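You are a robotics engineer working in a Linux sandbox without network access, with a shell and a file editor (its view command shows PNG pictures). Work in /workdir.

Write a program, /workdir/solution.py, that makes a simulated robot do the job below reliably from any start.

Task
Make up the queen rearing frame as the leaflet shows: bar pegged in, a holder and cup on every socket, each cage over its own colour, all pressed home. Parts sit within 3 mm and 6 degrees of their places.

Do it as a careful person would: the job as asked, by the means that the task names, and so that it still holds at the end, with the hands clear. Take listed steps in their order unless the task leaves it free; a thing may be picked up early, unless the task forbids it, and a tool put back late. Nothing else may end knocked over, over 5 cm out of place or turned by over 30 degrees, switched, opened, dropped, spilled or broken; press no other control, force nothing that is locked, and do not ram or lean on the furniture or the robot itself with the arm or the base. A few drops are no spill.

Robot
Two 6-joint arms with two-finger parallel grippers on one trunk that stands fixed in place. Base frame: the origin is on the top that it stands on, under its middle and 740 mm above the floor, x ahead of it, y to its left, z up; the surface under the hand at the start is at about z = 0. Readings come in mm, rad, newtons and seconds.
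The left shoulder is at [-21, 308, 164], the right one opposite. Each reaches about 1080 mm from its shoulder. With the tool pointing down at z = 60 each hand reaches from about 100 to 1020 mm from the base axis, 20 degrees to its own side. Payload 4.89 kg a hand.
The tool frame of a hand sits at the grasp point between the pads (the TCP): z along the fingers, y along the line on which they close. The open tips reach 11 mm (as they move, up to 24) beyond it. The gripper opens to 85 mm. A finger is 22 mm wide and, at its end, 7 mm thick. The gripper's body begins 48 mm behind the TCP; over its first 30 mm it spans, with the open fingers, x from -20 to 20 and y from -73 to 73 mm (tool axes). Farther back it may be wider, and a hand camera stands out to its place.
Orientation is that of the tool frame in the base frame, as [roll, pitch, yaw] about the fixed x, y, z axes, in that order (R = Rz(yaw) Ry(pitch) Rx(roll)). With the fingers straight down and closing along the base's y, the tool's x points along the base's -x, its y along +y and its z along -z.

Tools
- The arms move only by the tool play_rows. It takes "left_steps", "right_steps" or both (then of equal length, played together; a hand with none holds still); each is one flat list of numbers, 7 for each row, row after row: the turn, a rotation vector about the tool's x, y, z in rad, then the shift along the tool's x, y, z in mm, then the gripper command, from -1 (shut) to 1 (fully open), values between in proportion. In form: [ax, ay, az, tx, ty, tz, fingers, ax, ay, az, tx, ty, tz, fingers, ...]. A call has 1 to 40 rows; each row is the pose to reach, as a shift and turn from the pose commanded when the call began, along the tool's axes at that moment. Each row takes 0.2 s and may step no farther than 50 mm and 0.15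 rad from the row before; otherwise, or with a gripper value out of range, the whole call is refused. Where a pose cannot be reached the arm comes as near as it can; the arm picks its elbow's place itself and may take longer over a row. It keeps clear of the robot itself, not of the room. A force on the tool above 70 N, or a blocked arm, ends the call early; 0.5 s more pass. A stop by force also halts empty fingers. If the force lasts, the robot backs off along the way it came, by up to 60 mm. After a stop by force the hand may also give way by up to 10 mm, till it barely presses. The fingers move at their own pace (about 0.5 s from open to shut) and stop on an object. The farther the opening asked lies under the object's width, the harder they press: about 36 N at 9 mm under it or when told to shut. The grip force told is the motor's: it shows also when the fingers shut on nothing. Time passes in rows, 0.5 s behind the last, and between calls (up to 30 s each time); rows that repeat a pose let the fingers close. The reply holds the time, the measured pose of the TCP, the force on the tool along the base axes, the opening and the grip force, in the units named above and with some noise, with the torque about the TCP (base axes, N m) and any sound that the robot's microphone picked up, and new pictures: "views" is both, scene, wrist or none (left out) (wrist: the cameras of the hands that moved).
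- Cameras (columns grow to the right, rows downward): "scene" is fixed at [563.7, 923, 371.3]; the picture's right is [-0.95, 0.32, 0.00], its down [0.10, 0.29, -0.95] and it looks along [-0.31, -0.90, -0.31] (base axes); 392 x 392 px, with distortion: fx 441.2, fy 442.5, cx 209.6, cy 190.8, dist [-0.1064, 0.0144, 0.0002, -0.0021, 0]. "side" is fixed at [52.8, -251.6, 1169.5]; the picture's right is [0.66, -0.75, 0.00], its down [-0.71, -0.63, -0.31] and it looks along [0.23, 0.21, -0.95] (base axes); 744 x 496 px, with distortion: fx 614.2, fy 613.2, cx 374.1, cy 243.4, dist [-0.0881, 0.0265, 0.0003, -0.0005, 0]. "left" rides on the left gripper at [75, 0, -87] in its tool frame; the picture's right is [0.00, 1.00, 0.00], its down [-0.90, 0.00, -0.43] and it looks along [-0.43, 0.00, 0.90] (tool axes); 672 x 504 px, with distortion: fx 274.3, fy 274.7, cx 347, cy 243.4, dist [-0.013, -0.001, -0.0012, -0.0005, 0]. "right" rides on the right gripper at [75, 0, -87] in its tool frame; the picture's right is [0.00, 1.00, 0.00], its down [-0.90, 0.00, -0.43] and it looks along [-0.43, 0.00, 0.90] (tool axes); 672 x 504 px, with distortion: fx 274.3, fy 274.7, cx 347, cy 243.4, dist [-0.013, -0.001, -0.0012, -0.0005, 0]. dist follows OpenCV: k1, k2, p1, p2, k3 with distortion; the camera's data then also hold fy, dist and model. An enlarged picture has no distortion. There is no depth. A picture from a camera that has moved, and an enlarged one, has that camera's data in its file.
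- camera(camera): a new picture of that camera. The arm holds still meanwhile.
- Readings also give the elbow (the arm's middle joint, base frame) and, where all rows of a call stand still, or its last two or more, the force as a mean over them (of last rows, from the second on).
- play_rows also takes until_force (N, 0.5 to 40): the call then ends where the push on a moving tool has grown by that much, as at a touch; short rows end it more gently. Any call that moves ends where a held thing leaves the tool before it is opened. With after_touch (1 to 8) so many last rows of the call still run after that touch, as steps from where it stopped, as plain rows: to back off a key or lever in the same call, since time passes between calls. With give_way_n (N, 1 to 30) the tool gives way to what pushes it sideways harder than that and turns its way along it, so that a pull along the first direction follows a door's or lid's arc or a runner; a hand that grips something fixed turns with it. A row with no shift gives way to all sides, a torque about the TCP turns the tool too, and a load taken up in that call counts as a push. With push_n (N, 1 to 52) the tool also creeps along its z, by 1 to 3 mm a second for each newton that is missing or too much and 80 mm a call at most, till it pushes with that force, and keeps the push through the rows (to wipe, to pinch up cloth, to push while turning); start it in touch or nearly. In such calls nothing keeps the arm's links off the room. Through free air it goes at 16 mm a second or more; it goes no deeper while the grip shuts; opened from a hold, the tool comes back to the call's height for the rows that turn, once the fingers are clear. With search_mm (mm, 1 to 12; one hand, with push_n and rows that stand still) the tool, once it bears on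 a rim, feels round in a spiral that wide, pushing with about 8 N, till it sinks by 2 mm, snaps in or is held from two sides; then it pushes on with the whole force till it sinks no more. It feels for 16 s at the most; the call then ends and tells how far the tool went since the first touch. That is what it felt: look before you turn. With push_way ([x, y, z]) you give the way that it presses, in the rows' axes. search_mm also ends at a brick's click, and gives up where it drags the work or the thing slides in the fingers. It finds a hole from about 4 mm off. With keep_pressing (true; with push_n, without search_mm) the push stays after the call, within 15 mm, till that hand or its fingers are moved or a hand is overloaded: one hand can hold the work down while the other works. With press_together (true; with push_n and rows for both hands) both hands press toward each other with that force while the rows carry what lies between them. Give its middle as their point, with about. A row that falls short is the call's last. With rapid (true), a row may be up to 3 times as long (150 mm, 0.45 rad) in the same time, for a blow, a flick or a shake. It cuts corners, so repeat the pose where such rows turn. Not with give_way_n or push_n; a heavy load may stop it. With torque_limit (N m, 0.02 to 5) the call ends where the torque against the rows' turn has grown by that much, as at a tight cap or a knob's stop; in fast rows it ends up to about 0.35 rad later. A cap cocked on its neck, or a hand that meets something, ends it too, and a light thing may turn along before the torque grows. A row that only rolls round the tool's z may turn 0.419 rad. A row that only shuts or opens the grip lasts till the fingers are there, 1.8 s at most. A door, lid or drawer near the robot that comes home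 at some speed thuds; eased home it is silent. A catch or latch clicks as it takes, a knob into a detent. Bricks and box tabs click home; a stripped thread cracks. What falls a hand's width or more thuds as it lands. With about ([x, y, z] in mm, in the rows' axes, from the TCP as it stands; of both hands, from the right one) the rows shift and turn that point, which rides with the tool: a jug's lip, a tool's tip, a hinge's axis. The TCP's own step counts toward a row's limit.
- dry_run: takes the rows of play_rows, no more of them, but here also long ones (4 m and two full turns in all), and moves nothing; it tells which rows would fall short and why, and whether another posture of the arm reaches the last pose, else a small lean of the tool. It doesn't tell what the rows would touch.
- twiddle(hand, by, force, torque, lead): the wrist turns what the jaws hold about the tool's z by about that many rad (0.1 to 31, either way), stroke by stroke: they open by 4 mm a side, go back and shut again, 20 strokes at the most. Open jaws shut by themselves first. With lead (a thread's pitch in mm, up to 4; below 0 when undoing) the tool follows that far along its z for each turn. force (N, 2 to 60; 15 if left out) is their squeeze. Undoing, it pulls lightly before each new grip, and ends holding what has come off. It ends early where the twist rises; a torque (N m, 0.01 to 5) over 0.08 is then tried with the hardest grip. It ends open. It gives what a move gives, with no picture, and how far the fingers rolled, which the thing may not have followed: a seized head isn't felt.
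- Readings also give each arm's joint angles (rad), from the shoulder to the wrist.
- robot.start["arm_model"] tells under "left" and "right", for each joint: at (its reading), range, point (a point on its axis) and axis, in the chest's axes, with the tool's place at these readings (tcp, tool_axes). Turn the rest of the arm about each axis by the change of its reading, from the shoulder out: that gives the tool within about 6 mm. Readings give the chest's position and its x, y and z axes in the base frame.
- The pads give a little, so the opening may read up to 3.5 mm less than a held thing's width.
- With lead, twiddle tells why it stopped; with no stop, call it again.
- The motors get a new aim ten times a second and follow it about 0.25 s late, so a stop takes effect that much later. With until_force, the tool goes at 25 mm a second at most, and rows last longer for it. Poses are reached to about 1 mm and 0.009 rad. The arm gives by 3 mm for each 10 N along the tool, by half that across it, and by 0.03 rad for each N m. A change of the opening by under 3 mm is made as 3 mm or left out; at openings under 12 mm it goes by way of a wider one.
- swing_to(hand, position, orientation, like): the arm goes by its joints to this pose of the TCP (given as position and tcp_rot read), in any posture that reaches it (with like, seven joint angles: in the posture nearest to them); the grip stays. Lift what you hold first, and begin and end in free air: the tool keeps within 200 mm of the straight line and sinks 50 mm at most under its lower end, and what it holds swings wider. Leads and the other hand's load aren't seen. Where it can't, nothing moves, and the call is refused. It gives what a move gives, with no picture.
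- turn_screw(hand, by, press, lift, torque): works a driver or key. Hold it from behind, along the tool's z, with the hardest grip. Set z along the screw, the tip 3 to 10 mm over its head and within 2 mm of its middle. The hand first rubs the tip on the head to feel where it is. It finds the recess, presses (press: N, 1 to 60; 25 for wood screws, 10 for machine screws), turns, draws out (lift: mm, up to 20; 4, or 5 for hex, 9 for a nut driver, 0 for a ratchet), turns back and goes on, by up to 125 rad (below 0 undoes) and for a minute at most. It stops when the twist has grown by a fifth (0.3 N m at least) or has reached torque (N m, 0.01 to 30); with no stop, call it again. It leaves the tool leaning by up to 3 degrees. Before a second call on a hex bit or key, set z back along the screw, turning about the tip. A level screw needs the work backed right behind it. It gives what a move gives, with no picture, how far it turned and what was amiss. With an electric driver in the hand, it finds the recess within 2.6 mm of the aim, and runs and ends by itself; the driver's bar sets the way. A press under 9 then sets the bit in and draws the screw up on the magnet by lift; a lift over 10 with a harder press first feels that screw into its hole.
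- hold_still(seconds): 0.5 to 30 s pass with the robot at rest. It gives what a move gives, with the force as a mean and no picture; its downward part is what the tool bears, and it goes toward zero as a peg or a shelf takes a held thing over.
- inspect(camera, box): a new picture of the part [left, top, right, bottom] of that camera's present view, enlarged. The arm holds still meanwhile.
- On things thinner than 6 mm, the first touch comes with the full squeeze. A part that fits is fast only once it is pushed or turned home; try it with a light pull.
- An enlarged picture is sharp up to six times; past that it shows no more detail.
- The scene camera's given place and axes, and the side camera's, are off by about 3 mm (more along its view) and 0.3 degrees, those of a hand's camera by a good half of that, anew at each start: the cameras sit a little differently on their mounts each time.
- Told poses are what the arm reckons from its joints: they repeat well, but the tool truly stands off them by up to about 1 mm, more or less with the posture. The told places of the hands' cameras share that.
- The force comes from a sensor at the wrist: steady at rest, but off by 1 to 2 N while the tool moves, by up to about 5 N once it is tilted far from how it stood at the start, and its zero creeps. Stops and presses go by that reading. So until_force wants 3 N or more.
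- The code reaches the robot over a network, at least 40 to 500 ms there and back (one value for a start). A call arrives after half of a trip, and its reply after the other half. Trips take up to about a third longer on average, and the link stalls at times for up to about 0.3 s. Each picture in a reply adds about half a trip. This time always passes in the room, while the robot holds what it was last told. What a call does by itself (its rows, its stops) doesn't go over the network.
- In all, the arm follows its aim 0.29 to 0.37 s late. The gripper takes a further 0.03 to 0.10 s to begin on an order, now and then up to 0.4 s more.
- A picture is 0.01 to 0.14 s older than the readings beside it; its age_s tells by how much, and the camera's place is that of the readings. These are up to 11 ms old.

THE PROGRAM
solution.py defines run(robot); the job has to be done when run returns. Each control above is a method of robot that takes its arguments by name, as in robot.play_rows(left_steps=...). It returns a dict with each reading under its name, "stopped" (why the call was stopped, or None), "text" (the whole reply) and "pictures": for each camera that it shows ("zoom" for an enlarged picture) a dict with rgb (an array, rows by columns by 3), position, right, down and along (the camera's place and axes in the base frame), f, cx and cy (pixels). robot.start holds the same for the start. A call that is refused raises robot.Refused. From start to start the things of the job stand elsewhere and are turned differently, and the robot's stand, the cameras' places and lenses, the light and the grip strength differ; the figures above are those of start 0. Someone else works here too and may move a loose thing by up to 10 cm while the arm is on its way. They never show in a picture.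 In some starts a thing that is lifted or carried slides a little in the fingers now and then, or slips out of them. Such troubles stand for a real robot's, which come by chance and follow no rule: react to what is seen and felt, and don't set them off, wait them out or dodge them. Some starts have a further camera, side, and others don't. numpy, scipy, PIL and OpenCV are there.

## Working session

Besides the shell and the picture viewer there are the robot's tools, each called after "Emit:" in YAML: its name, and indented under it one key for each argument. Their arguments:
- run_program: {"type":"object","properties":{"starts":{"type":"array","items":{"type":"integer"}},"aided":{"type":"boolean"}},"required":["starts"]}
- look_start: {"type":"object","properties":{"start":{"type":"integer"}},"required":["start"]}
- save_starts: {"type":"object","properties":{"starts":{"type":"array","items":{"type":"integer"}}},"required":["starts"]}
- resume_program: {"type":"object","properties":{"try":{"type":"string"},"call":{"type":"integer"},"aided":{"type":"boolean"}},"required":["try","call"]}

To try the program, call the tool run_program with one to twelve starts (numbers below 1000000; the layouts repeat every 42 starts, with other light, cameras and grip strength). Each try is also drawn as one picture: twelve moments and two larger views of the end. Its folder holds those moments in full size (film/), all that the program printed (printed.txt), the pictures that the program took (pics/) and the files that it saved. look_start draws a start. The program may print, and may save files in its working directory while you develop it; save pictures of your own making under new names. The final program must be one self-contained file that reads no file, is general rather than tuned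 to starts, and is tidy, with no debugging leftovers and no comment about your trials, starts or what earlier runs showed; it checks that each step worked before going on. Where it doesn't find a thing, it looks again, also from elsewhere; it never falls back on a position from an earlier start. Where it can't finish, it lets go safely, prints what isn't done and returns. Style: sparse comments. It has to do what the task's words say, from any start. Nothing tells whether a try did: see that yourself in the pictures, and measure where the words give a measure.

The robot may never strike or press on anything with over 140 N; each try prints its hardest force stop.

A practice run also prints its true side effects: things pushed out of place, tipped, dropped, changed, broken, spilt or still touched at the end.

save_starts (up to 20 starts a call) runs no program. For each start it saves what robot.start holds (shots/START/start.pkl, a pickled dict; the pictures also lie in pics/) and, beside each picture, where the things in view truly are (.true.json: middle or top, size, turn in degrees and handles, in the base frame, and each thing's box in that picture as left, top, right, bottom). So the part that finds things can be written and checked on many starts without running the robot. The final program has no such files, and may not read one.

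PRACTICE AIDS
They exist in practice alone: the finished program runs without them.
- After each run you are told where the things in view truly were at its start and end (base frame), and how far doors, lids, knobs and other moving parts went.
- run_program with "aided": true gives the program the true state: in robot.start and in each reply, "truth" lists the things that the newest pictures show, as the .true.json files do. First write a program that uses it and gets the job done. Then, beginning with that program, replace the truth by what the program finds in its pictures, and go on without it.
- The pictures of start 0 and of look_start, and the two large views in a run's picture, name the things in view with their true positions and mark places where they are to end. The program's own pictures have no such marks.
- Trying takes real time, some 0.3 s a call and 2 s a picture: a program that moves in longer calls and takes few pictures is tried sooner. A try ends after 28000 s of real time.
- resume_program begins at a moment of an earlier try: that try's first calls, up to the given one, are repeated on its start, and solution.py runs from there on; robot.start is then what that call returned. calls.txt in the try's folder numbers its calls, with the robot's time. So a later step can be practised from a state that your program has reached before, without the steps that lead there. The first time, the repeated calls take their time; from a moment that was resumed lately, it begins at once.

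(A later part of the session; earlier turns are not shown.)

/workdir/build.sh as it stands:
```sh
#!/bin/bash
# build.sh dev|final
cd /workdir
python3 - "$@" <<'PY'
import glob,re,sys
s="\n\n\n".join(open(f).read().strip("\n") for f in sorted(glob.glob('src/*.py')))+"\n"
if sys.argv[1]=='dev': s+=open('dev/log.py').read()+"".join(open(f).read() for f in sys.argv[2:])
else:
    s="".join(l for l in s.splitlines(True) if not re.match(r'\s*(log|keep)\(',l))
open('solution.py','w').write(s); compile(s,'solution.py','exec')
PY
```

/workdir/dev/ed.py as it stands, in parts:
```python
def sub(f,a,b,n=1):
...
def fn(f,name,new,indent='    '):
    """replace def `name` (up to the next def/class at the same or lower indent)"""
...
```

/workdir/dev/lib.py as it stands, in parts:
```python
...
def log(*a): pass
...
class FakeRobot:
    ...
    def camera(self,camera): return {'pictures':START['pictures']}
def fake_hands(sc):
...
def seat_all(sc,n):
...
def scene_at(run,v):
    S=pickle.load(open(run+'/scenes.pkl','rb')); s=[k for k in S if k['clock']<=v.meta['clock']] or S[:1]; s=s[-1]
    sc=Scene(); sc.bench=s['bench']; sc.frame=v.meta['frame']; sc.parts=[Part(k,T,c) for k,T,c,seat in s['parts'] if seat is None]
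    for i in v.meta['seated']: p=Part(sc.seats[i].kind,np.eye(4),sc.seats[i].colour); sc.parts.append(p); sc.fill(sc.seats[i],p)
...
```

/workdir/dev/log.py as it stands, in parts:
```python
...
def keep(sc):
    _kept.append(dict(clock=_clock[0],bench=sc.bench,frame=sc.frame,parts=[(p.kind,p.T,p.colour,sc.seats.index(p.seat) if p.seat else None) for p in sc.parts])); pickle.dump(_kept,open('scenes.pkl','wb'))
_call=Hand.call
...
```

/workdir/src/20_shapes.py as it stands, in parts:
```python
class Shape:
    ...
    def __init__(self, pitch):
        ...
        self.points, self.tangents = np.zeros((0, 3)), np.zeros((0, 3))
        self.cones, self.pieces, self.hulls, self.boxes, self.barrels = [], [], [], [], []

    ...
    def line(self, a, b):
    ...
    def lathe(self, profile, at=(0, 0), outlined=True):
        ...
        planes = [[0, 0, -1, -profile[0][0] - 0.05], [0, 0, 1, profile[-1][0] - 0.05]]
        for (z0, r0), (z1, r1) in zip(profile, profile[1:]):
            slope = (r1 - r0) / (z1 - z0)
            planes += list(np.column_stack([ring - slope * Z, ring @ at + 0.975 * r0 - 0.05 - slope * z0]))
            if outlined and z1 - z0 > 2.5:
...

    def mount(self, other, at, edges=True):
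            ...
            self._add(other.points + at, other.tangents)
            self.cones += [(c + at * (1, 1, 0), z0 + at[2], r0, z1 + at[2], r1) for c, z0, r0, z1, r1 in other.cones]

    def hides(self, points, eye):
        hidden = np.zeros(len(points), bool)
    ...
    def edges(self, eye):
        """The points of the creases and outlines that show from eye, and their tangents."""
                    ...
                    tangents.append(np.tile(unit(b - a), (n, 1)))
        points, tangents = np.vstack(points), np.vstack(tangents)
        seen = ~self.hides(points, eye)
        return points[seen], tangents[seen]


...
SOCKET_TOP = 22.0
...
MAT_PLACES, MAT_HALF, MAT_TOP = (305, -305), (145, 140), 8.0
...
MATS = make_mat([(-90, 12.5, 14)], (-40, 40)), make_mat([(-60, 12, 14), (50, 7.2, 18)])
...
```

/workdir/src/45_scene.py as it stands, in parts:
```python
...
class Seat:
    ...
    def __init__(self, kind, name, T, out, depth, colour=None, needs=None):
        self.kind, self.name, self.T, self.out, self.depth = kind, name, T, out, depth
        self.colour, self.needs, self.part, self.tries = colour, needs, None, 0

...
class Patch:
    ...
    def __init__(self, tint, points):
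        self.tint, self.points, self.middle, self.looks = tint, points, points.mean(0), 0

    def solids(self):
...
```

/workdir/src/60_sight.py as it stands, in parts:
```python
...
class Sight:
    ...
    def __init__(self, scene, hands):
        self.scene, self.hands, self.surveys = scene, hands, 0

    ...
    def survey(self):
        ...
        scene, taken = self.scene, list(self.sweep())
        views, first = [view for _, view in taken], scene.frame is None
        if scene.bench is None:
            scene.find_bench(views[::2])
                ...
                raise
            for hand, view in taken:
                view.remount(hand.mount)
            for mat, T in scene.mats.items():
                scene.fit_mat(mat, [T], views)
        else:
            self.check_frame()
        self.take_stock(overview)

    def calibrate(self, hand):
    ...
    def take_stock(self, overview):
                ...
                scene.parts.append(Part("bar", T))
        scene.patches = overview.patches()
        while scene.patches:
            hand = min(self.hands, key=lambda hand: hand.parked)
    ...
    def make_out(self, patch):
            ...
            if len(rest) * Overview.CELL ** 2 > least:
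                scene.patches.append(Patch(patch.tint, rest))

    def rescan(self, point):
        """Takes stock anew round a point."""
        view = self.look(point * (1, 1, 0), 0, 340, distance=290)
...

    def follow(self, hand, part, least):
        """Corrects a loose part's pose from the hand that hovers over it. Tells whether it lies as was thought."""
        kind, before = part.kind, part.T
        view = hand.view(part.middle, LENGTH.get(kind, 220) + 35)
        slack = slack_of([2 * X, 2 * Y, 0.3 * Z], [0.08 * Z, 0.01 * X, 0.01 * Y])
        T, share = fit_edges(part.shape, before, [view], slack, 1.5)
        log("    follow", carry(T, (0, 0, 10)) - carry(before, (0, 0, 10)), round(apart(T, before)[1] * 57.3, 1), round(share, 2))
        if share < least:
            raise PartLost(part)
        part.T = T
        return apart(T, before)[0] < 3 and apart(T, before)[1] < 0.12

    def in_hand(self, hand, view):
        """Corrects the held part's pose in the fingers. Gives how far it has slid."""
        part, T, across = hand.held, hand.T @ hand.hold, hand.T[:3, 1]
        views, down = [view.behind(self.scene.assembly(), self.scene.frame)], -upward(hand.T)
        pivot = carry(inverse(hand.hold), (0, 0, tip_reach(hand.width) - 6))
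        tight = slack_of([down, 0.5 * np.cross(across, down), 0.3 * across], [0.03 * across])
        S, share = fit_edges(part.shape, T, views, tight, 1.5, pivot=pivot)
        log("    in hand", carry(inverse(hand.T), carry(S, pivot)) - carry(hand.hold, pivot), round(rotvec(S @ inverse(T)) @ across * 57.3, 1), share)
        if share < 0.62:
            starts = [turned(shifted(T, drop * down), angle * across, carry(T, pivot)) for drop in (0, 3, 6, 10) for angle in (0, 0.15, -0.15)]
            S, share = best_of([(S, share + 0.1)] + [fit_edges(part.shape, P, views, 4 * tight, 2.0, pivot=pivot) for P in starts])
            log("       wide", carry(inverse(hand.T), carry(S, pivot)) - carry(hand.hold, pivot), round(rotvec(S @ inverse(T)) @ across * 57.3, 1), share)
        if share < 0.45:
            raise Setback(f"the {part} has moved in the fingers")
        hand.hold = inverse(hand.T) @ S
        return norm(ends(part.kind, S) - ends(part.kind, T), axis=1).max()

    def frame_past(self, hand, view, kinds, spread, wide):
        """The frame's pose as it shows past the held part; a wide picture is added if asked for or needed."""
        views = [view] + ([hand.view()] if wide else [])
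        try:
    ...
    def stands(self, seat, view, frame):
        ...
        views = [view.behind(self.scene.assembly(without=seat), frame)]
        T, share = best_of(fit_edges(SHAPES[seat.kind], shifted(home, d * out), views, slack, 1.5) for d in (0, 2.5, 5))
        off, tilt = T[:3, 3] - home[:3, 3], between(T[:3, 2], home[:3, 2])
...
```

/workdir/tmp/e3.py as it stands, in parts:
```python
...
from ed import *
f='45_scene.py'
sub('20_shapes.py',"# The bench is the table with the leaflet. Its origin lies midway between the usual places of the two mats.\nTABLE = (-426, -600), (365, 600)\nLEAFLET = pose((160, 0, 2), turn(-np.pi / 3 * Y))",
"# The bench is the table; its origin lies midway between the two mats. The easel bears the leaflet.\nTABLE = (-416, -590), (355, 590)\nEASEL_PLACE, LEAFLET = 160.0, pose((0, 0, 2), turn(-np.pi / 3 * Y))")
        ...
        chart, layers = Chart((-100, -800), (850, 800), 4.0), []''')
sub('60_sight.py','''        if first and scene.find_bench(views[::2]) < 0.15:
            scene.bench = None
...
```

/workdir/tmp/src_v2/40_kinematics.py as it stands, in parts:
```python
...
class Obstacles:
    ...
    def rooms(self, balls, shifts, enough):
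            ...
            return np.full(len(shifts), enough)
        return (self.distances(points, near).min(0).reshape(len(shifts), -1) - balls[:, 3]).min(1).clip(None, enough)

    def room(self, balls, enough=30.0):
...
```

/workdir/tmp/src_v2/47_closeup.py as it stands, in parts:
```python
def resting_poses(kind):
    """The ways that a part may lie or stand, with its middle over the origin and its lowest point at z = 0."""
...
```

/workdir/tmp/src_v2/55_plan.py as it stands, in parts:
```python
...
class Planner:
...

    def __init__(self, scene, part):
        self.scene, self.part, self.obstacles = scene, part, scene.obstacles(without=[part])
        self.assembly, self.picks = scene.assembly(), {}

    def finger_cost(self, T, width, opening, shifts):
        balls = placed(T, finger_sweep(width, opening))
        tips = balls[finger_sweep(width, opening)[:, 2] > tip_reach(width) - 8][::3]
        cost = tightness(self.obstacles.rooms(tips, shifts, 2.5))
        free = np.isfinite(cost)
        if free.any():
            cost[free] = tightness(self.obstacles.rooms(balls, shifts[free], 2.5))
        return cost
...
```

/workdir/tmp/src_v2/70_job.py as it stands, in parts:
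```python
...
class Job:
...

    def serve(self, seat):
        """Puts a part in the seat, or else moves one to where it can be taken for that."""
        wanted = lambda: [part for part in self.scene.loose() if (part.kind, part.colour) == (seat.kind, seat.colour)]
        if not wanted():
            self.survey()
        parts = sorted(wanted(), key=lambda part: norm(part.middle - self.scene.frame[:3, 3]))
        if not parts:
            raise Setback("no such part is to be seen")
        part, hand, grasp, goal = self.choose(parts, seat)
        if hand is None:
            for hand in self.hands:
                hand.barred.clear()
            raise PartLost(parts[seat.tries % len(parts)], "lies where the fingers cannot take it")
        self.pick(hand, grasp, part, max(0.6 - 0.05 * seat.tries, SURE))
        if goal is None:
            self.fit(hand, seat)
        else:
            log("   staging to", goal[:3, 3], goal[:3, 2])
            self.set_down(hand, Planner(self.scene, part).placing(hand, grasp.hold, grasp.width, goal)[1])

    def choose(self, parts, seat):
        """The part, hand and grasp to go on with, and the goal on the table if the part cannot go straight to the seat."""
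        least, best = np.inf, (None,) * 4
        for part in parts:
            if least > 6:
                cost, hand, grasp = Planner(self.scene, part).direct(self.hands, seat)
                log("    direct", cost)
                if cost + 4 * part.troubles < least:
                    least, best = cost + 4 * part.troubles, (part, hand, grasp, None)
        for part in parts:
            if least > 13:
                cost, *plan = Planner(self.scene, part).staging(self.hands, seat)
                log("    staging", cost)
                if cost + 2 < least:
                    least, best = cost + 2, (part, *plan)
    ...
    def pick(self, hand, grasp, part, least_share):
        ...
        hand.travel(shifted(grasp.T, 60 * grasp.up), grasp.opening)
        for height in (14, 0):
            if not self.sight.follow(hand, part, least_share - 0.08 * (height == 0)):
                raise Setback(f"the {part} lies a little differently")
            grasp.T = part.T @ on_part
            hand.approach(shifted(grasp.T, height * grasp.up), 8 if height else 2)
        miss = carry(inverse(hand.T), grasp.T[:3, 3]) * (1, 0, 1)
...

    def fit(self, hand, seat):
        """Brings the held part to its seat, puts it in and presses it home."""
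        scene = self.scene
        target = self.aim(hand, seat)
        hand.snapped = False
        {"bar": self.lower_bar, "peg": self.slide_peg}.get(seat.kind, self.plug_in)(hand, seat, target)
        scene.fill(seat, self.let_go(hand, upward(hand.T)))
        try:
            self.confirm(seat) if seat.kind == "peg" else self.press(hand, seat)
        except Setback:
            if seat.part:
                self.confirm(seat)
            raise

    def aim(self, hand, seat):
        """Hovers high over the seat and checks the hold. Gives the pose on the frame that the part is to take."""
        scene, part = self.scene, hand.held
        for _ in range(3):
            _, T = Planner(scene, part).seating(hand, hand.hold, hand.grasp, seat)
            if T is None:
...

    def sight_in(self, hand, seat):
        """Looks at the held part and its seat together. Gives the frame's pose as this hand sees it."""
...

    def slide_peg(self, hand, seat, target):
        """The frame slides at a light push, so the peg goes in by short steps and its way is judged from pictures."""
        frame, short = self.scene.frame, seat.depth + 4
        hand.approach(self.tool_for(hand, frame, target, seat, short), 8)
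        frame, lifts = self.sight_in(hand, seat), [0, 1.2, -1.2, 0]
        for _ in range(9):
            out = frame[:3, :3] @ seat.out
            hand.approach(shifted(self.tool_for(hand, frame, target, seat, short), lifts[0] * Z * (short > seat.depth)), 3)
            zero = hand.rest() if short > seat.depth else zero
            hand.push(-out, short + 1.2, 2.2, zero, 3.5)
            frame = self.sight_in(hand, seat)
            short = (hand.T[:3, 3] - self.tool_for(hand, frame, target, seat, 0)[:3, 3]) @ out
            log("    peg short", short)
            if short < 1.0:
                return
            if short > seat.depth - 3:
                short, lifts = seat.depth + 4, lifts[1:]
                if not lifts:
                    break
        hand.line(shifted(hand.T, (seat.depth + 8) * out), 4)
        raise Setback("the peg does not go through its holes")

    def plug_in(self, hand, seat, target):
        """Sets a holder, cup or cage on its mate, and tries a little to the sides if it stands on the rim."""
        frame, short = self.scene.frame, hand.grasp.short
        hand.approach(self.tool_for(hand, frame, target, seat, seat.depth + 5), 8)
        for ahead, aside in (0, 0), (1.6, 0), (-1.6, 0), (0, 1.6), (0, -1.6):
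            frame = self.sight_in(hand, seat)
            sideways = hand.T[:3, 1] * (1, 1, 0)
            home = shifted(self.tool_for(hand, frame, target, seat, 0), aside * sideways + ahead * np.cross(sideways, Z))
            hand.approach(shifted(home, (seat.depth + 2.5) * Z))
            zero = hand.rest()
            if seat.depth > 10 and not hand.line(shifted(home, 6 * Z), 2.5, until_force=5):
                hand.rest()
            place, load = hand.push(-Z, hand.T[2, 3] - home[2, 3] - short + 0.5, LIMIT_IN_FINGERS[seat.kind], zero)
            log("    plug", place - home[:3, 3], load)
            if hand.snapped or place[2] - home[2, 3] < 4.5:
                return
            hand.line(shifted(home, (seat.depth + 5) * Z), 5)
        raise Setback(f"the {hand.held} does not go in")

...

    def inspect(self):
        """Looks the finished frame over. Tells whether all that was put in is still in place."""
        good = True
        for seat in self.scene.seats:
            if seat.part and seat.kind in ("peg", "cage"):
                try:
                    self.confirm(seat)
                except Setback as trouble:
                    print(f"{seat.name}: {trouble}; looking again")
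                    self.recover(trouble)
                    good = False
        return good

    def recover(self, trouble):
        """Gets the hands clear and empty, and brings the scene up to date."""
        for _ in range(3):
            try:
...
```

View /workdir/tmp/a.png

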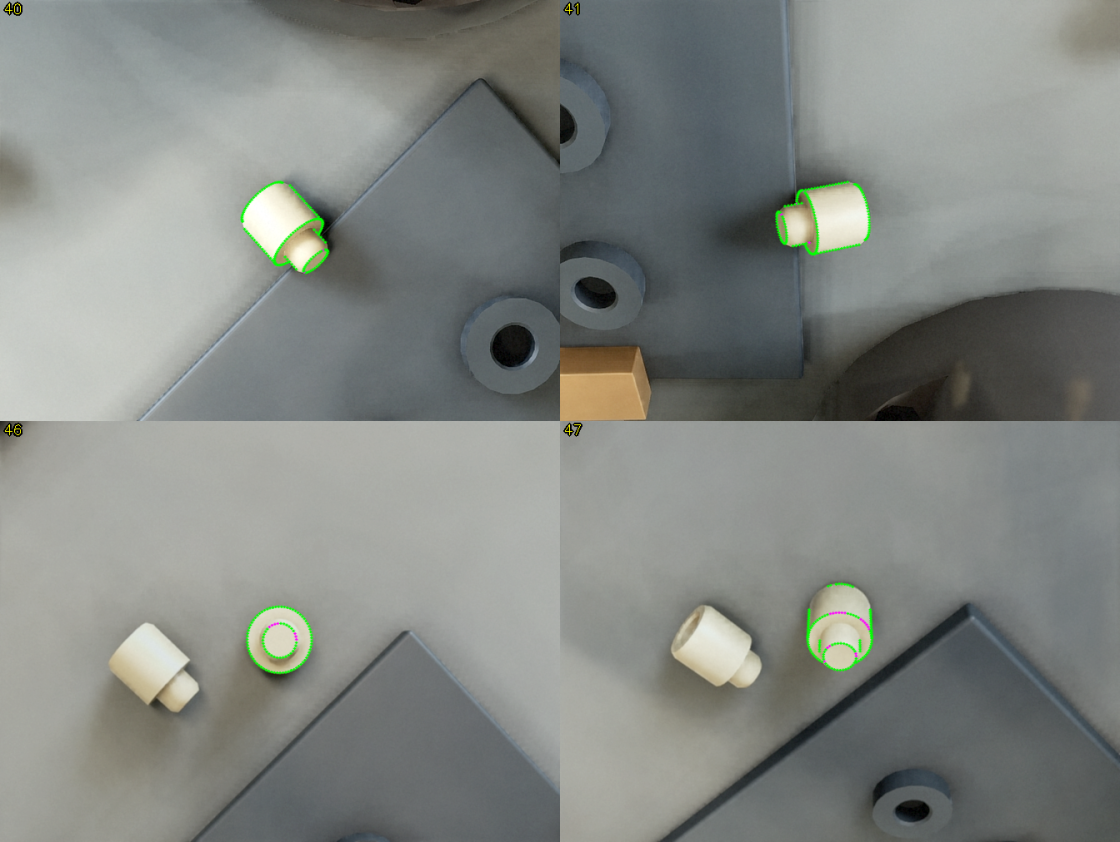

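```bash
cd /workdir && python3 - <<'E'
s=open('dev/lib.py').read()
s=s.replace("sc=Scene(); sc.bench=s['bench'];","sc=Scene(); set_bench(sc,s);")
s+='''
def set_bench(sc,s):
    sc.bench=s['bench']; sc.easel=s.get('easel',sc.bench@pose(160*X))
    sc.mats=dict(zip(MATS,s.get('mats',[sc.bench@pose(y*Y) for y in MAT_PLACES])))
def scene_of(run,k=0):
    s=pickle.load(open(f'/workdir/runs/{run}/scenes.pkl','rb'))[k]; sc=Scene(); set_bench(sc,s); sc.frame=s['frame']
    sc.parts=[Part(k,T,c) for k,T,c,seat in s['parts'] if seat is None]
    for k,T,c,i in s['parts']:
        if i is not None: p=Part(k,T,c); sc.parts.append(p); sc.fill(sc.seats[i],p)
    return sc
'''
open('dev/lib.py','w').write(s)
s=open('dev/log.py').read()
s=s.replace("bench=sc.bench,","bench=sc.bench,easel=sc.easel,mats=[sc.mats[m] for m in MATS],")
open('dev/log.py','w').write(s)
E
cat > tmp/t32.py <<'E'
import sys; sys.path.insert(0,'/workdir/dev')
from lib import *
import time
for run,p in (('029_start33',vec(128.7,314,11.4)),('029_start12',vec(261.4,273.6,10.8))):
  for k in (0,-1):
    sc=scene_of(run,k); hands=fake_hands(sc); part=min(sc.parts,key=lambda q:norm(q.middle-p))
    if k==0:
        sc.parts=[q for q in sc.parts if q.kind not in('bar','peg')]; seat_all(sc,3)
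    P=Planner(sc,part); t=time.time(); g=P.grasps(); seat=sc.seats[7]
    ok=[(x,h) for x in g for h in hands if np.isfinite(P.pick_cost(h,x))]
    print(run,k,part.middle,'grasps',len(g),'reachable',len(ok),'spots',len(P.free_spots()),'staging',P.staging(hands,seat)[0],round(time.time()-t,1))
    for x,h in ok[:6]: print('    ',h.name,round(x.cost,1),x.T[:3,2],x.hold[:3,2],round(P.pick_cost(h,x),1))
    if not ok:
        for x in g[:8]: print('   no',round(x.cost,1),x.T[:3,2],x.T[:3,0],[None if h.posture(x.T) is None else round(h.arm_room(h.posture(x.T),x.T,P.obstacles),1) for h in hands])
E
python3 tmp/t32.py; cat tmp/t10.py | head -40
```

```text
029_start33 0 [128.67 314.    11.39] grasps 68 reachable 7 spots 4 staging inf 4.3
     left 5.2 [-0.81  0.07 -0.59] [ 0.26 -0.    0.97] 2.5
     left 5.8 [-0.81  0.07 -0.59] [ 0.26 -0.    0.97] 2.6
     left 7.5 [-0.63  0.19 -0.75] [-0.5  -0.    0.87] 0.4
     left 8.5 [-0.63  0.19 -0.75] [-0.5  -0.    0.87] 0.4
     left 9.2 [-0.81  0.12 -0.58] [ 0.26 -0.    0.97] 0.8
     left 9.4 [-0.81  0.12 -0.58] [ 0.26 -0.    0.97] 0.8
029_start33 -1 [128.54 314.17  10.96] grasps 54 reachable 7 spots 4 staging inf 3.5
     left 4.5 [-0.81  0.07 -0.59] [0.26 0.   0.97] 2.6
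     left 4.9 [-0.81  0.07 -0.59] [0.26 0.   0.97] 2.6
     left 5.9 [-0.81  0.07 -0.59] [0.26 0.   0.97] 2.6
     left 8.6 [-0.63  0.19 -0.75] [-0.5  -0.    0.87] 0.4
     left 9.6 [-0.63  0.19 -0.75] [-0.5  -0.    0.87] 0.4
     left 10.2 [-0.81  0.12 -0.58] [ 0.26 -0.    0.97] 0.8
029_start12 0 [261.36 273.62  10.76] grasps 414 reachable 154 spots 4 staging inf 21.0
     left 0.7 [-0.06  0.25 -0.97] [ 0.26 -0.    0.97] 0.4
     left 0.7 [-0.06  0.25 -0.97] [-0.26 -0.    0.97] 0.4
     left 0.7 [-0.12  0.22 -0.97] [ 0.26 -0.    0.97] 0.4
     left 0.7 [-0.12  0.22 -0.97] [-0.26 -0.    0.97] 0.4
     left 0.7 [-0.   -0.01 -1.  ] [ 0. -0.  1.] 2.8
     left 0.7 [-0.   -0.01 -1.  ] [-0. -0.  1.] 2.7
029_start12 -1 [289.29 257.3    9.37] grasps 26 reachable 0 spots 4 staging inf 3.4
   no 2.1 [ 0.26  0.   -0.97] [0.97 0.02 0.26] [None, np.float64(-37.2)]
   no 2.1 [ 0.26  0.   -0.97] [-0.97 -0.02 -0.26] [None, np.float64(-37.2)]
   no 5.7 [ 0.5   0.01 -0.87] [0.87 0.02 0.5 ] [None, np.float64(-55.4)]
   no 5.7 [ 0.5   0.01 -0.87] [-0.87 -0.02 -0.5 ] [None, np.float64(-55.4)]
   no 6.5 [ 0.5   0.01 -0.87] [0.87 0.02 0.5 ] [None, np.float64(-55.4)]
   no 6.5 [ 0.5   0.01 -0.87] [-0.87 -0.02 -0.5 ] [None, np.float64(-55.4)]
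   no 7.5 [ 0. -0. -1.] [ 1.    0.02 -0.  ] [None, np.float64(-5.4)]
   no 7.5 [ 0. -0. -1.] [-1.   -0.02  0.  ] [np.float64(-1.2), np.float64(-15.2)]
import sys,time; sys.path.insert(0,'dev')
from lib import *
keep=pickle.load(open('tmp/keep.pkl','rb'))
for run in sys.argv[1:]:
    I=pickle.load(open(run+'/info2.pkl','rb')); sc=Scene(); sc.bench=I['bench']; sc.frame=I['frame']; hands=fake_hands(sc)
    sc.parts=[Part('bar',I['bar'])]+[Part(k,T,tint if k=='cage' else None) for r,ns,k,tint,T,q in keep if r==run and q>0.3]
    for seat in sc.seats:
        c=[p for p in sc.loose() if p.kind==seat.kind and p.colour==seat.colour]
        if not c: c=[Part(seat.kind,pose((0,0,-500)))]; sc.parts+=c
        else:
            p=c[0]; t=time.time(); cost,H,g=Planner(sc,p).direct(hands,seat)
            if g: h=inverse(g.T)@p.T; print(run[-7:],p,p.middle.round(),'%.1f %.1f'%(cost,g.cost),H.name[0],'open',g.opening-g.width,'short',g.short,'tilt %d phi %d'%(np.degrees(between(g.T[:3,2],-Z)),np.degrees(between(-g.T[:3,2],p.T[:3,2]))),'cam',g.T[2,0].round(1),'mid',(carry(inverse(g.T),p.middle)-24*Z).round(1),'%.1fs'%(time.time()-t))
            else: print(run[-7:],p,p.middle.round(),p.T[:3,2].round(1),'NONE','%.1fs'%(time.time()-t))
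        seat.part=c[0]; c[0].seat=seat; sc.move_frame(sc.frame)
```

```bash
cd /workdir && cat > tmp/e4.py <<'E'
import sys; sys.path.insert(0,'/workdir/dev')
from ed import *
# --- silhouettes at the knees of a profile
f='20_shapes.py'
sub(f,"self.cones, self.pieces, self.hulls, self.boxes, self.barrels = [], [], [], [], []","self.cones, self.knees, self.pieces, self.hulls, self.boxes, self.barrels = [], [], [], [], [], []")
sub(f,'''        for (z0, r0), (z1, r1) in zip(profile, profile[1:]):
            slope = (r1 - r0) / (z1 - z0)
''','''        slopes = [(r1 - r0) / (z1 - z0) for (z0, r0), (z1, r1) in zip(profile, profile[1:])]
        self.knees += [(at + z * Z, r, slopes[i:i + 2]) for i, (z, r) in enumerate(profile[1:-1])]
        for (z0, r0), (z1, r1), slope in zip(profile, profile[1:], slopes):
''')
sub(f,'''for c, z0, r0, z1, r1 in other.cones]
''','''for c, z0, r0, z1, r1 in other.cones]
            self.knees += [(centre + at, r, slopes) for centre, r, slopes in other.knees]
''')
sub(f,'''        points, tangents = np.vstack(points), np.vstack(tangents)
''','''        for centre, r, slopes in self.knees:
            t = np.arange(0, 2 * np.pi, 1 / r)
            ring = np.column_stack([np.cos(t), np.sin(t), 0 * t])
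            below, above = (((ring - slope * Z) * (eye - centre - r * ring)).sum(1) > 0 for slope in slopes)
            points.append(centre + r * ring[below != above])
            tangents.append(np.cross(Z, ring[below != above]))
        points, tangents = np.vstack(points), np.vstack(tangents)
''')
# --- memory
sub('40_kinematics.py','''        return (self.distances(points, near).min(0).reshape(len(shifts), -1) - balls[:, 3]).min(1).clip(None, enough)
''','''        batches = np.array_split(near, min(len(near), 1 + len(near) * len(points) // 50000))
        nearest = functools.reduce(np.minimum, (self.distances(points, batch).min(0) for batch in batches))
        return (nearest.reshape(len(shifts), -1) - balls[:, 3]).min(1).clip(None, enough)
''')
# --- planner
f='55_plan.py'
sub(f,'''    def __init__(self, scene, part):
        self.scene, self.part, self.obstacles = scene, part, scene.obstacles(without=[part])
        self.assembly, self.picks = scene.assembly(), {}
''','''    def __init__(self, scene, part, allowance=0.0):
        self.scene, self.part, self.obstacles = scene, part, scene.obstacles(without=[part])
        self.assembly, self.picks, self.allowance = scene.assembly(), {}, allowance
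''')
sub(f,"cost = tightness(self.obstacles.rooms(tips, shifts, 2.5))","cost = tightness(self.obstacles.rooms(tips, shifts, 2.5) + self.allowance)")
sub(f,"cost[free] = tightness(self.obstacles.rooms(balls, shifts[free], 2.5))","cost[free] = tightness(self.obstacles.rooms(balls, shifts[free], 2.5) + self.allowance)")
fn(f,'placing','''
    def placing(self, hand, hold, width, goal, out=Z, depth=0.0, floor=-np.inf):
        """The best tool pose that brings the held part to a goal, spun about its axis as need be, and its cost.

        Where the fingers would touch the floor first, the part is let go a little higher.
        """
        best, back, fingers = (np.inf, None), inverse(self.scene.frame), finger_sweep(width, width + 2 * LEEWAY)
        tools = [goal @ pose(axes=turn(spin * Z)) @ inverse(hold) for spin in spins(self.part.kind)]
        for T in sorted(tools, key=lambda T: T[2, 2]):
            drop = max(floor + 1.5 - (placed(T, fingers) @ (0, 0, 1, -1)).min(), 0)
            cost, T = 1.2 * between(T[:3, 2], -Z) ** 2 + 0.5 * drop, shifted(T, drop * Z)
            q = hand.posture(T) if T[2, 2] < -0.3 and drop < 9 and cost < best[0] else None
            if q is None:
                continue
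            entry = shifted(T, (depth + 5) * out)
            cost += 0.1 * norm(q - hand.home) + self.finger_cost(T, width, width + 2 * LEEWAY, np.outer((0, depth / 2, depth), out)).max()
            cost += 2 * self.assembly.hides(carry(back, [goal[:3, 3] + (depth + 1) * out]), carry(back @ entry, hand.camera[:3, 3]))[0]
            if cost < best[0]:
                best = min(best, (cost + self.arm_cost(hand, [T, entry, shifted(entry, 45 * Z)]), T), key=lambda option: option[0])
        return best
''')
fn(f,'staging','''
    def resting_goals(self, spot):
        """Poses to leave the part in at a spot: upright if it is a cup, on its side, or else just as it is."""
        kind, now = self.part.kind, self.part.T[:3, :3]
        homeward = bearing(min((foot - spot[:2] for foot in self.scene.feet), key=norm))
        turns = np.array([0, 1, -1, 4, 3, -3, 2, -2]) * np.pi / 4
        axes = [np.eye(3)] * (kind == "cup") + [axes_along(heading(homeward + by), heading(homeward + by + np.pi / 2)) for by in turns]
        axes += [turn(by * Z) @ now for by in turns[:3]]
        return [shifted(laid(kind, R), spot) for R in axes]

    def staging(self, hands, seat):
        """The cost, hand and grasp of moving the part to where it is easier to take, and the tool's pose there."""
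        grasps, before, best = self.grasps(), self.part.T, (np.inf, None, None, None)
        for spot in self.free_spots() if grasps and self.part.kind != "bar" else ():
            for goal in self.resting_goals(spot):
                laying = lambda hand, grasp: self.placing(hand, grasp.hold, grasp.width, goal, floor=spot[2])
                cost, hand, grasp = self.cheapest(hands, grasps, laying)
                if cost + 3 < best[0]:
                    self.part.T = goal
                    onward = min(Planner(self.scene, self.part).direct(hands, seat)[0], 30)
                    self.part.T = before
                    best = min(best, (cost + onward, hand, grasp, laying(hand, grasp)[1]), key=lambda plan: plan[0])
                    if onward < 7:
                        return best
        return best
''')
f='47_closeup.py'
fn(f,'resting_poses','''
def laid(kind, axes):
    """The pose of a part with these axes that has its middle over the origin and its lowest point at z = 0."""
    return pose(-axes[:, 2] * (1, 1, 0) * LENGTH[kind] / 2 - (np.vstack(SHAPES[kind].hulls) @ axes[2]).min() * Z, axes)


def resting_poses(kind):
    """The ways that a part may lie or stand."""
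    tilts = {"peg": (90, 72), "holder": (0, 50, 70, 90, 112, 180), "cup": (0, 70, 90, 180), "cage": (0, 79, 90, 101, 180)}[kind]
    for tilt in np.radians(tilts):
        for yaw in np.linspace(0, 2 * np.pi, 36 if LENGTH[kind] > 30 else 20, endpoint=False) if np.sin(tilt) > 0.1 else [0]:
            yield laid(kind, turn(yaw * Z) @ turn(tilt * Y))
''',indent='')
E
python3 tmp/e4.py && python3 tmp/t32.py | grep -v "^  "
```

```text
029_start33 0 [128.67 314.    11.39] grasps 68 reachable 7 spots 4 staging 21.555255533522235 10.0
029_start33 -1 [128.54 314.17  10.96] grasps 54 reachable 7 spots 4 staging 20.43007788802563 9.7
029_start12 0 [261.36 273.62  10.76] grasps 414 reachable 154 spots 4 staging 11.92052149679797 19.7
029_start12 -1 [289.29 257.3    9.37] grasps 26 reachable 0 spots 4 staging inf 3.8
```

```bash
cd /workdir && cat > tmp/e5.py <<'E'
import sys; sys.path.insert(0,'/workdir/dev')
from ed import *
f='60_sight.py'
sub(f,"self.scene, self.hands, self.surveys = scene, hands, 0","self.scene, self.hands, self.surveys, self.blanks = scene, hands, 0, []")
sub(f,'''        views, first = [view for _, view in taken], scene.frame is None
''','''        views, first, self.blanks = [view for _, view in taken], scene.frame is None, []
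''')
sub(f,'''            for hand, view in taken:
                view.remount(hand.mount)
            for mat, T in scene.mats.items():
                scene.fit_mat(mat, [T], views)
        else:
            self.check_frame()
        self.take_stock(overview)
''','''            for hand, view in taken:
                view.remount(hand.mount)
        else:
            self.check_frame()
        for mat, T in scene.mats.items():
            scene.fit_mat(mat, [T], views)
        self.take_stock(overview)
''')
sub(f,'''        scene.patches = overview.patches()
''','''        scene.patches = [patch for patch in overview.patches() if not any(patch.is_like(blank) for blank in self.blanks)]
''')
sub(f,'''                scene.patches.append(Patch(patch.tint, rest))
''','''                scene.patches.append(Patch(patch.tint, rest))
        else:
            self.blanks.append(patch)
''')
sub('45_scene.py','''        self.tint, self.points, self.middle, self.looks = tint, points, points.mean(0), 0
''','''        self.tint, self.points, self.middle = tint, points, points.mean(0)

    def is_like(self, other):
        return self.tint == other.tint and norm(self.middle - other.middle) < 8
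''')
fn(f,'follow','''
    def follow(self, hand, part, least):
        """Corrects a loose part's pose from the hand that hovers over it. Gives how far it has moved."""
        kind, before = part.kind, part.T
        views = [hand.view(part.middle, LENGTH.get(kind, 220) + 35)]
        slack = slack_of([2 * X, 2 * Y, 0.3 * Z], [0.08 * Z, 0.01 * X, 0.01 * Y])
        T, share = fit_edges(part.shape, before, views, slack, 1.5)
        if share < 0.65:
            starts = [shifted(before, way * heading(a)) for way in (2.5, 6) for a in np.arange(8) * np.pi / 4]
            T, share = best_of([(T, share + 0.01)] + [fit_edges(part.shape, S, views, slack, 2.0) for S in starts])
        log("    follow", carry(T, (0, 0, 10)) - carry(before, (0, 0, 10)), round(apart(T, before)[1] * 57.3, 1), round(share, 2))
        if share < least:
            raise PartLost(part)
        part.T = T
        return norm(ends(kind, T) - ends(kind, before), axis=1).max()
''')
fn(f,'in_hand','''
    def in_hand(self, hand, view):
        """Corrects the held part's pose in the fingers. Gives how far it has slid."""
        part, T, across = hand.held, hand.T @ hand.hold, hand.T[:3, 1]
        view, down = view.behind(self.scene.assembly(), self.scene.frame), -upward(hand.T)
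        pivot = carry(inverse(hand.hold), (0, 0, tip_reach(hand.width) - 6))
        tight = slack_of([down, 0.5 * np.cross(across, down), 0.3 * across], [0.03 * across])
        S, share = fit_edges(part.shape, T, [view], tight, 1.5, pivot=pivot)
        log("    in hand", carry(inverse(hand.T), carry(S, pivot)) - carry(hand.hold, pivot), round(rotvec(S @ inverse(T)) @ across * 57.3, 1), share)
        if share < 0.62:
            showing = lambda P: len(view.edges(part.shape, P)[0]) + 1
            starts = [turned(shifted(T, drop * down), angle * across, carry(T, pivot)) for drop in (0, 3, 6, 10) for angle in (0, 0.15, -0.15)]
            fits = [fit_edges(part.shape, P, [view], 4 * tight, 2.0, pivot=pivot) for P in starts]
            S, share = best_of([(S, share + 0.1)] + [(P, found * min(showing(P) / showing(T), 1)) for P, found in fits])
            log("       wide", carry(inverse(hand.T), carry(S, pivot)) - carry(hand.hold, pivot), round(rotvec(S @ inverse(T)) @ across * 57.3, 1), share)
        if share < 0.42:
            raise Setback(f"the {part} has moved in the fingers")
        hand.hold = inverse(hand.T) @ S
        return norm(ends(part.kind, S) - ends(part.kind, T), axis=1).max()
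''')
sub(f,"for d in (0, 2.5, 5))","for d in (0, 2.5, 5, 8))")

f='70_job.py'
sub('45_scene.py',"self.colour, self.needs, self.part, self.tries = colour, needs, None, 0","self.colour, self.needs, self.part, self.tries, self.doubtful = colour, needs, None, 0, False")
fn(f,'serve','''
    def serve(self, seat):
        """Puts a part in the seat, or else moves one to where it can be taken for that."""
        wanted = lambda: [part for part in self.scene.loose() if (part.kind, part.colour) == (seat.kind, seat.colour)]
        if seat.doubtful and self.adopt(seat):
            return
        if not wanted():
            seat.tries += 1
            self.survey()
        parts = sorted(wanted(), key=lambda part: norm(part.middle - self.scene.frame[:3, 3]))
        if not parts:
            raise Setback("no such part is to be seen")
        part, hand, grasp, resting = self.choose(parts, seat)
        if hand is None:
            for hand in self.hands:
                hand.barred.clear()
            raise PartLost(parts[seat.tries % len(parts)], "lies where the fingers cannot take it")
        self.pick(hand, grasp, part, max(0.55 - 0.04 * seat.tries, SURE))
        if resting is None:
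            self.fit(hand, seat)
        else:
            log("   staging to", resting[:3, 3], resting[:3, 2])
            self.set_down(hand, resting)

    def adopt(self, seat):
        """After a mishap at a seat, sees whether the part has got into it all the same, and if so presses it home."""
        part, seat.doubtful = Part(seat.kind, self.scene.frame @ seat.T, seat.colour), False
        if self.standing(seat) is None:
            return False
        self.scene.parts.append(part)
        self.scene.fill(seat, part)
        self.settle(min(self.hands, key=lambda hand: hand.parked), seat, False)
        return True
''')
sub(f,"and the goal on the table if the part cannot go straight to the seat","and where to lay the part down if it cannot go straight to the seat")
sub(f,'''        for height in (14, 0):
            if not self.sight.follow(hand, part, least_share - 0.08 * (height == 0)):
                raise Setback(f"the {part} lies a little differently")
            grasp.T = part.T @ on_part
''','''        for height, play in (14, 8), (0, 3):
            moved = self.sight.follow(hand, part, least_share - 0.08 * (height == 0))
            grasp.T = part.T @ on_part
            if moved > play or Planner(self.scene, part, 0.7).finger_cost(grasp.T, grasp.width, grasp.opening)[0] == np.inf:
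                raise Setback(f"the {part} lies a little differently")
''')
sub('55_plan.py',"def finger_cost(self, T, width, opening, shifts):","def finger_cost(self, T, width, opening, shifts=np.zeros((1, 3))):")
fn(f,'fit','''
    def fit(self, hand, seat):
        """Brings the held part to its seat, puts it in and presses it home."""
        target = self.aim(hand, seat)
        hand.snapped, seat.doubtful = False, True
        {"bar": self.lower_bar, "peg": self.slide_peg}.get(seat.kind, self.plug_in)(hand, seat, target)
        self.scene.fill(seat, self.let_go(hand, upward(hand.T)))
        self.settle(hand, seat, hand.snapped)

    def settle(self, hand, seat, snapped):
        """Gets a part that stands in its seat fully home; if that fails, the seat counts as open again."""
        try:
            self.tap_peg(hand, seat) if seat.kind == "peg" else self.press(hand, seat, snapped)
        except Setback:
            seat.doubtful = True
            self.scene.forget(seat.part)
            raise
''')
sub(f,"_, T = Planner(scene, part).seating(","_, T = Planner(scene, part, 0.7).seating(")
fn(f,'sight_in','''
    def sight_in(self, hand, seat, check_hold=True):
        """Looks at the held part and its seat together. Gives the frame's pose as this hand sees it."""
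        span = {"bar": 330, "peg": 120, "cage": 130}.get(seat.kind, 90)
        view = hand.view(carry(hand.T @ hand.hold, (0, 0, LENGTH.get(seat.kind, 0) / 4)), span)
        if check_hold:
            self.sight.in_hand(hand, view)
        if seat.kind == "bar":
            return self.scene.frame
        kinds = ["frame", "bar"] if seat.kind == "peg" else ["bar", "holder", "cup"]
        return self.sight.frame_past(hand, view, kinds, 1.0, seat.kind == "peg")
''')
fn(f,'slide_peg','''
    def slide_peg(self, hand, seat, target):
        """The frame slides at a light push, so the peg goes in by short steps and its way is judged from pictures."""
        frame, outside = self.scene.frame, seat.depth + 4
        out = frame[:3, :3] @ seat.out
        place = lambda short: self.tool_for(hand, frame, target, seat, short)
        left = lambda: (hand.T - place(0))[:3, 3] @ out
        hand.approach(place(outside), 8)
        for lift in (0, 1.2, -1.2, 0):
            frame = self.sight_in(hand, seat)
            hand.approach(shifted(place(outside), lift * Z), 3)
            zero = hand.rest()
            try:
                for _ in range(4):
                    hand.push(-out, left() + 1.2, 2.2, zero, 3.5)
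                    frame = self.sight_in(hand, seat, False)
                    log("    peg short", left())
                    if not 1.0 < left() < seat.depth - 3:
                        break
                    hand.approach(place(left()), 3)
            except Setback as trouble:
                print(f"{seat.name}: {trouble}")
            if left() < 5:
                return
            hand.line(shifted(hand.T, (outside - left()) * out), 4, until_force=15)
        raise Setback("the peg does not go through its holes")

    def tap_peg(self, hand, seat):
        """Pushes a peg the last bit of its way with the shut fingertips, if it stands short."""
        for _ in range(3):
            short, out = self.confirm(seat), self.scene.frame[:3, :3] @ seat.out
            if short < 1.5:
                return
            hand, T = self.poise(hand, seat, carry(seat.part.T, (0, 0, LENGTH["peg"] + short + 17)) - 5 * Z)
            hand.approach(T, 8)
            hand.push(-out, short + 11, 2.2, hand.rest(), 2.0)
            hand.line(T)
            hand.line(shifted(T, 40 * Z), 12)
        if self.confirm(seat) > 2.5:
            raise Setback("the peg is not home")
''')
fn(f,'press','''
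    def poise(self, hand, seat, point):
        """Brings shut fingertips over a point of the frame, this hand's if it can. Gives the hand and its pose at the point."""
        for hand in hand, hand.other:
            T = Planner(self.scene, seat.part).pressing(hand, point)
            if T is not None:
                hand.other.park()
                hand.travel(shifted(T, 40 * Z), 0)
                return hand, T
        raise Setback("there is no room to press")

    def press(self, hand, seat, snapped):
        """Presses a part home with the shut fingertips, which also tells its height."""
        scene, part = self.scene, seat.part
        top = carry(seat.T, (0, 0, LENGTH.get(part.kind, SOCKET_TOP)))
        hand, T = self.poise(hand, seat, carry(scene.frame, top))
        view = hand.view(part.middle, 330 if part.kind == "bar" else LENGTH[part.kind] + 90)
        frame = self.sight.fit_frame([view], ["frame"] if part.kind == "bar" else ["bar"], 2.1 if part.kind == "bar" else 1.0)
        if self.sight.stands(seat, view, frame) is None:
            self.confirm(seat)
            hand, T = self.poise(hand, seat, carry(scene.frame, top))
        T = pose(carry(frame, top) + tip_reach(0) * Z, T[:3, :3])
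        hand.approach(shifted(T, 9 * Z), 8)
        zero = hand.rest()
        for limit in (12,) if part.kind == "bar" else (48, 58):
            hand.snapped = snapped
            place, load = hand.push(-Z, hand.T[2, 3] - T[2, 3] + 3, limit, zero, 4.0)
            height, snapped = place[2] - T[2, 3], hand.snapped
            log("    PRESS", part.kind, round(height, 1), round(load, 1), "snap" * snapped)
            if snapped or load < 5 or part.kind == "cup" and height < 1.5:
                break
        hand.line(shifted(T, 40 * Z), 12)
        if load < 5 or height > 2.2:
            raise Setback(f"the {part} is not home")
''')
fn(f,'confirm','''
    def standing(self, seat):
        """Looks at a seat, from two sides if need be. Gives how far a part in it stands short of home, or None."""
        across, middle = bearing(self.scene.frame[:3, 1]), carry(self.scene.frame @ seat.T, (0, 0, LENGTH.get(seat.kind, 22) / 2))
        looks = ((0.0, None), (0.6, across)) if seat.kind == "peg" else ((0.8, across), (0.5, across + np.pi))
        for slant, azimuth in looks:
            view = self.sight.look(middle, slant, LENGTH.get(seat.kind, 220) + 80, azimuth)
            if view:
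                frame = self.sight.fit_frame([view], ["frame"] if seat.kind in ("bar", "peg") else ["frame", "bar"], 2.1)
                short = self.sight.stands(seat, view, frame)
                if short is not None:
                    return short
        return None

    def confirm(self, seat):
        short = self.standing(seat)
        if short is None:
            raise Setback(f"the {seat.part} is not in its place")
        return short
''')
fn(f,'unseat','')
fn(f,'inspect','''
    def inspect(self):
        """Looks the finished frame over and presses home what is not. Tells whether all was in place."""
        good = True
        for seat in self.scene.seats:
            if seat.part and seat.kind in ("peg", "cage"):
                try:
                    short = self.standing(seat)
                    if short is None or short > 2:
                        self.settle(min(self.hands, key=lambda hand: hand.parked), seat, False)
                except Setback as trouble:
                    print(f"{seat.name}: {trouble}; looking again")
                    self.recover(trouble)
                    good = False
        return good
''')
sub(f,'''        if self.standing(seat) is None:
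            return False
''','''        if self.standing(seat) is None:
            self.sight.rescan(part.middle)
            return False
''')
E
python3 tmp/e5.py && sed -n 1,75p src/70_job.py | head -5 >/dev/null; ./build.sh dev && grep -n "doubtful" src/70_job.py
```

```text
48:        if seat.doubtful and self.adopt(seat):
70:        part, seat.doubtful = Part(seat.kind, self.scene.frame @ seat.T, seat.colour), False
140:        hand.snapped, seat.doubtful = False, True
150:            seat.doubtful = True
```

```bash
cd /workdir && ./build.sh dev
```

```text
(no output)
```

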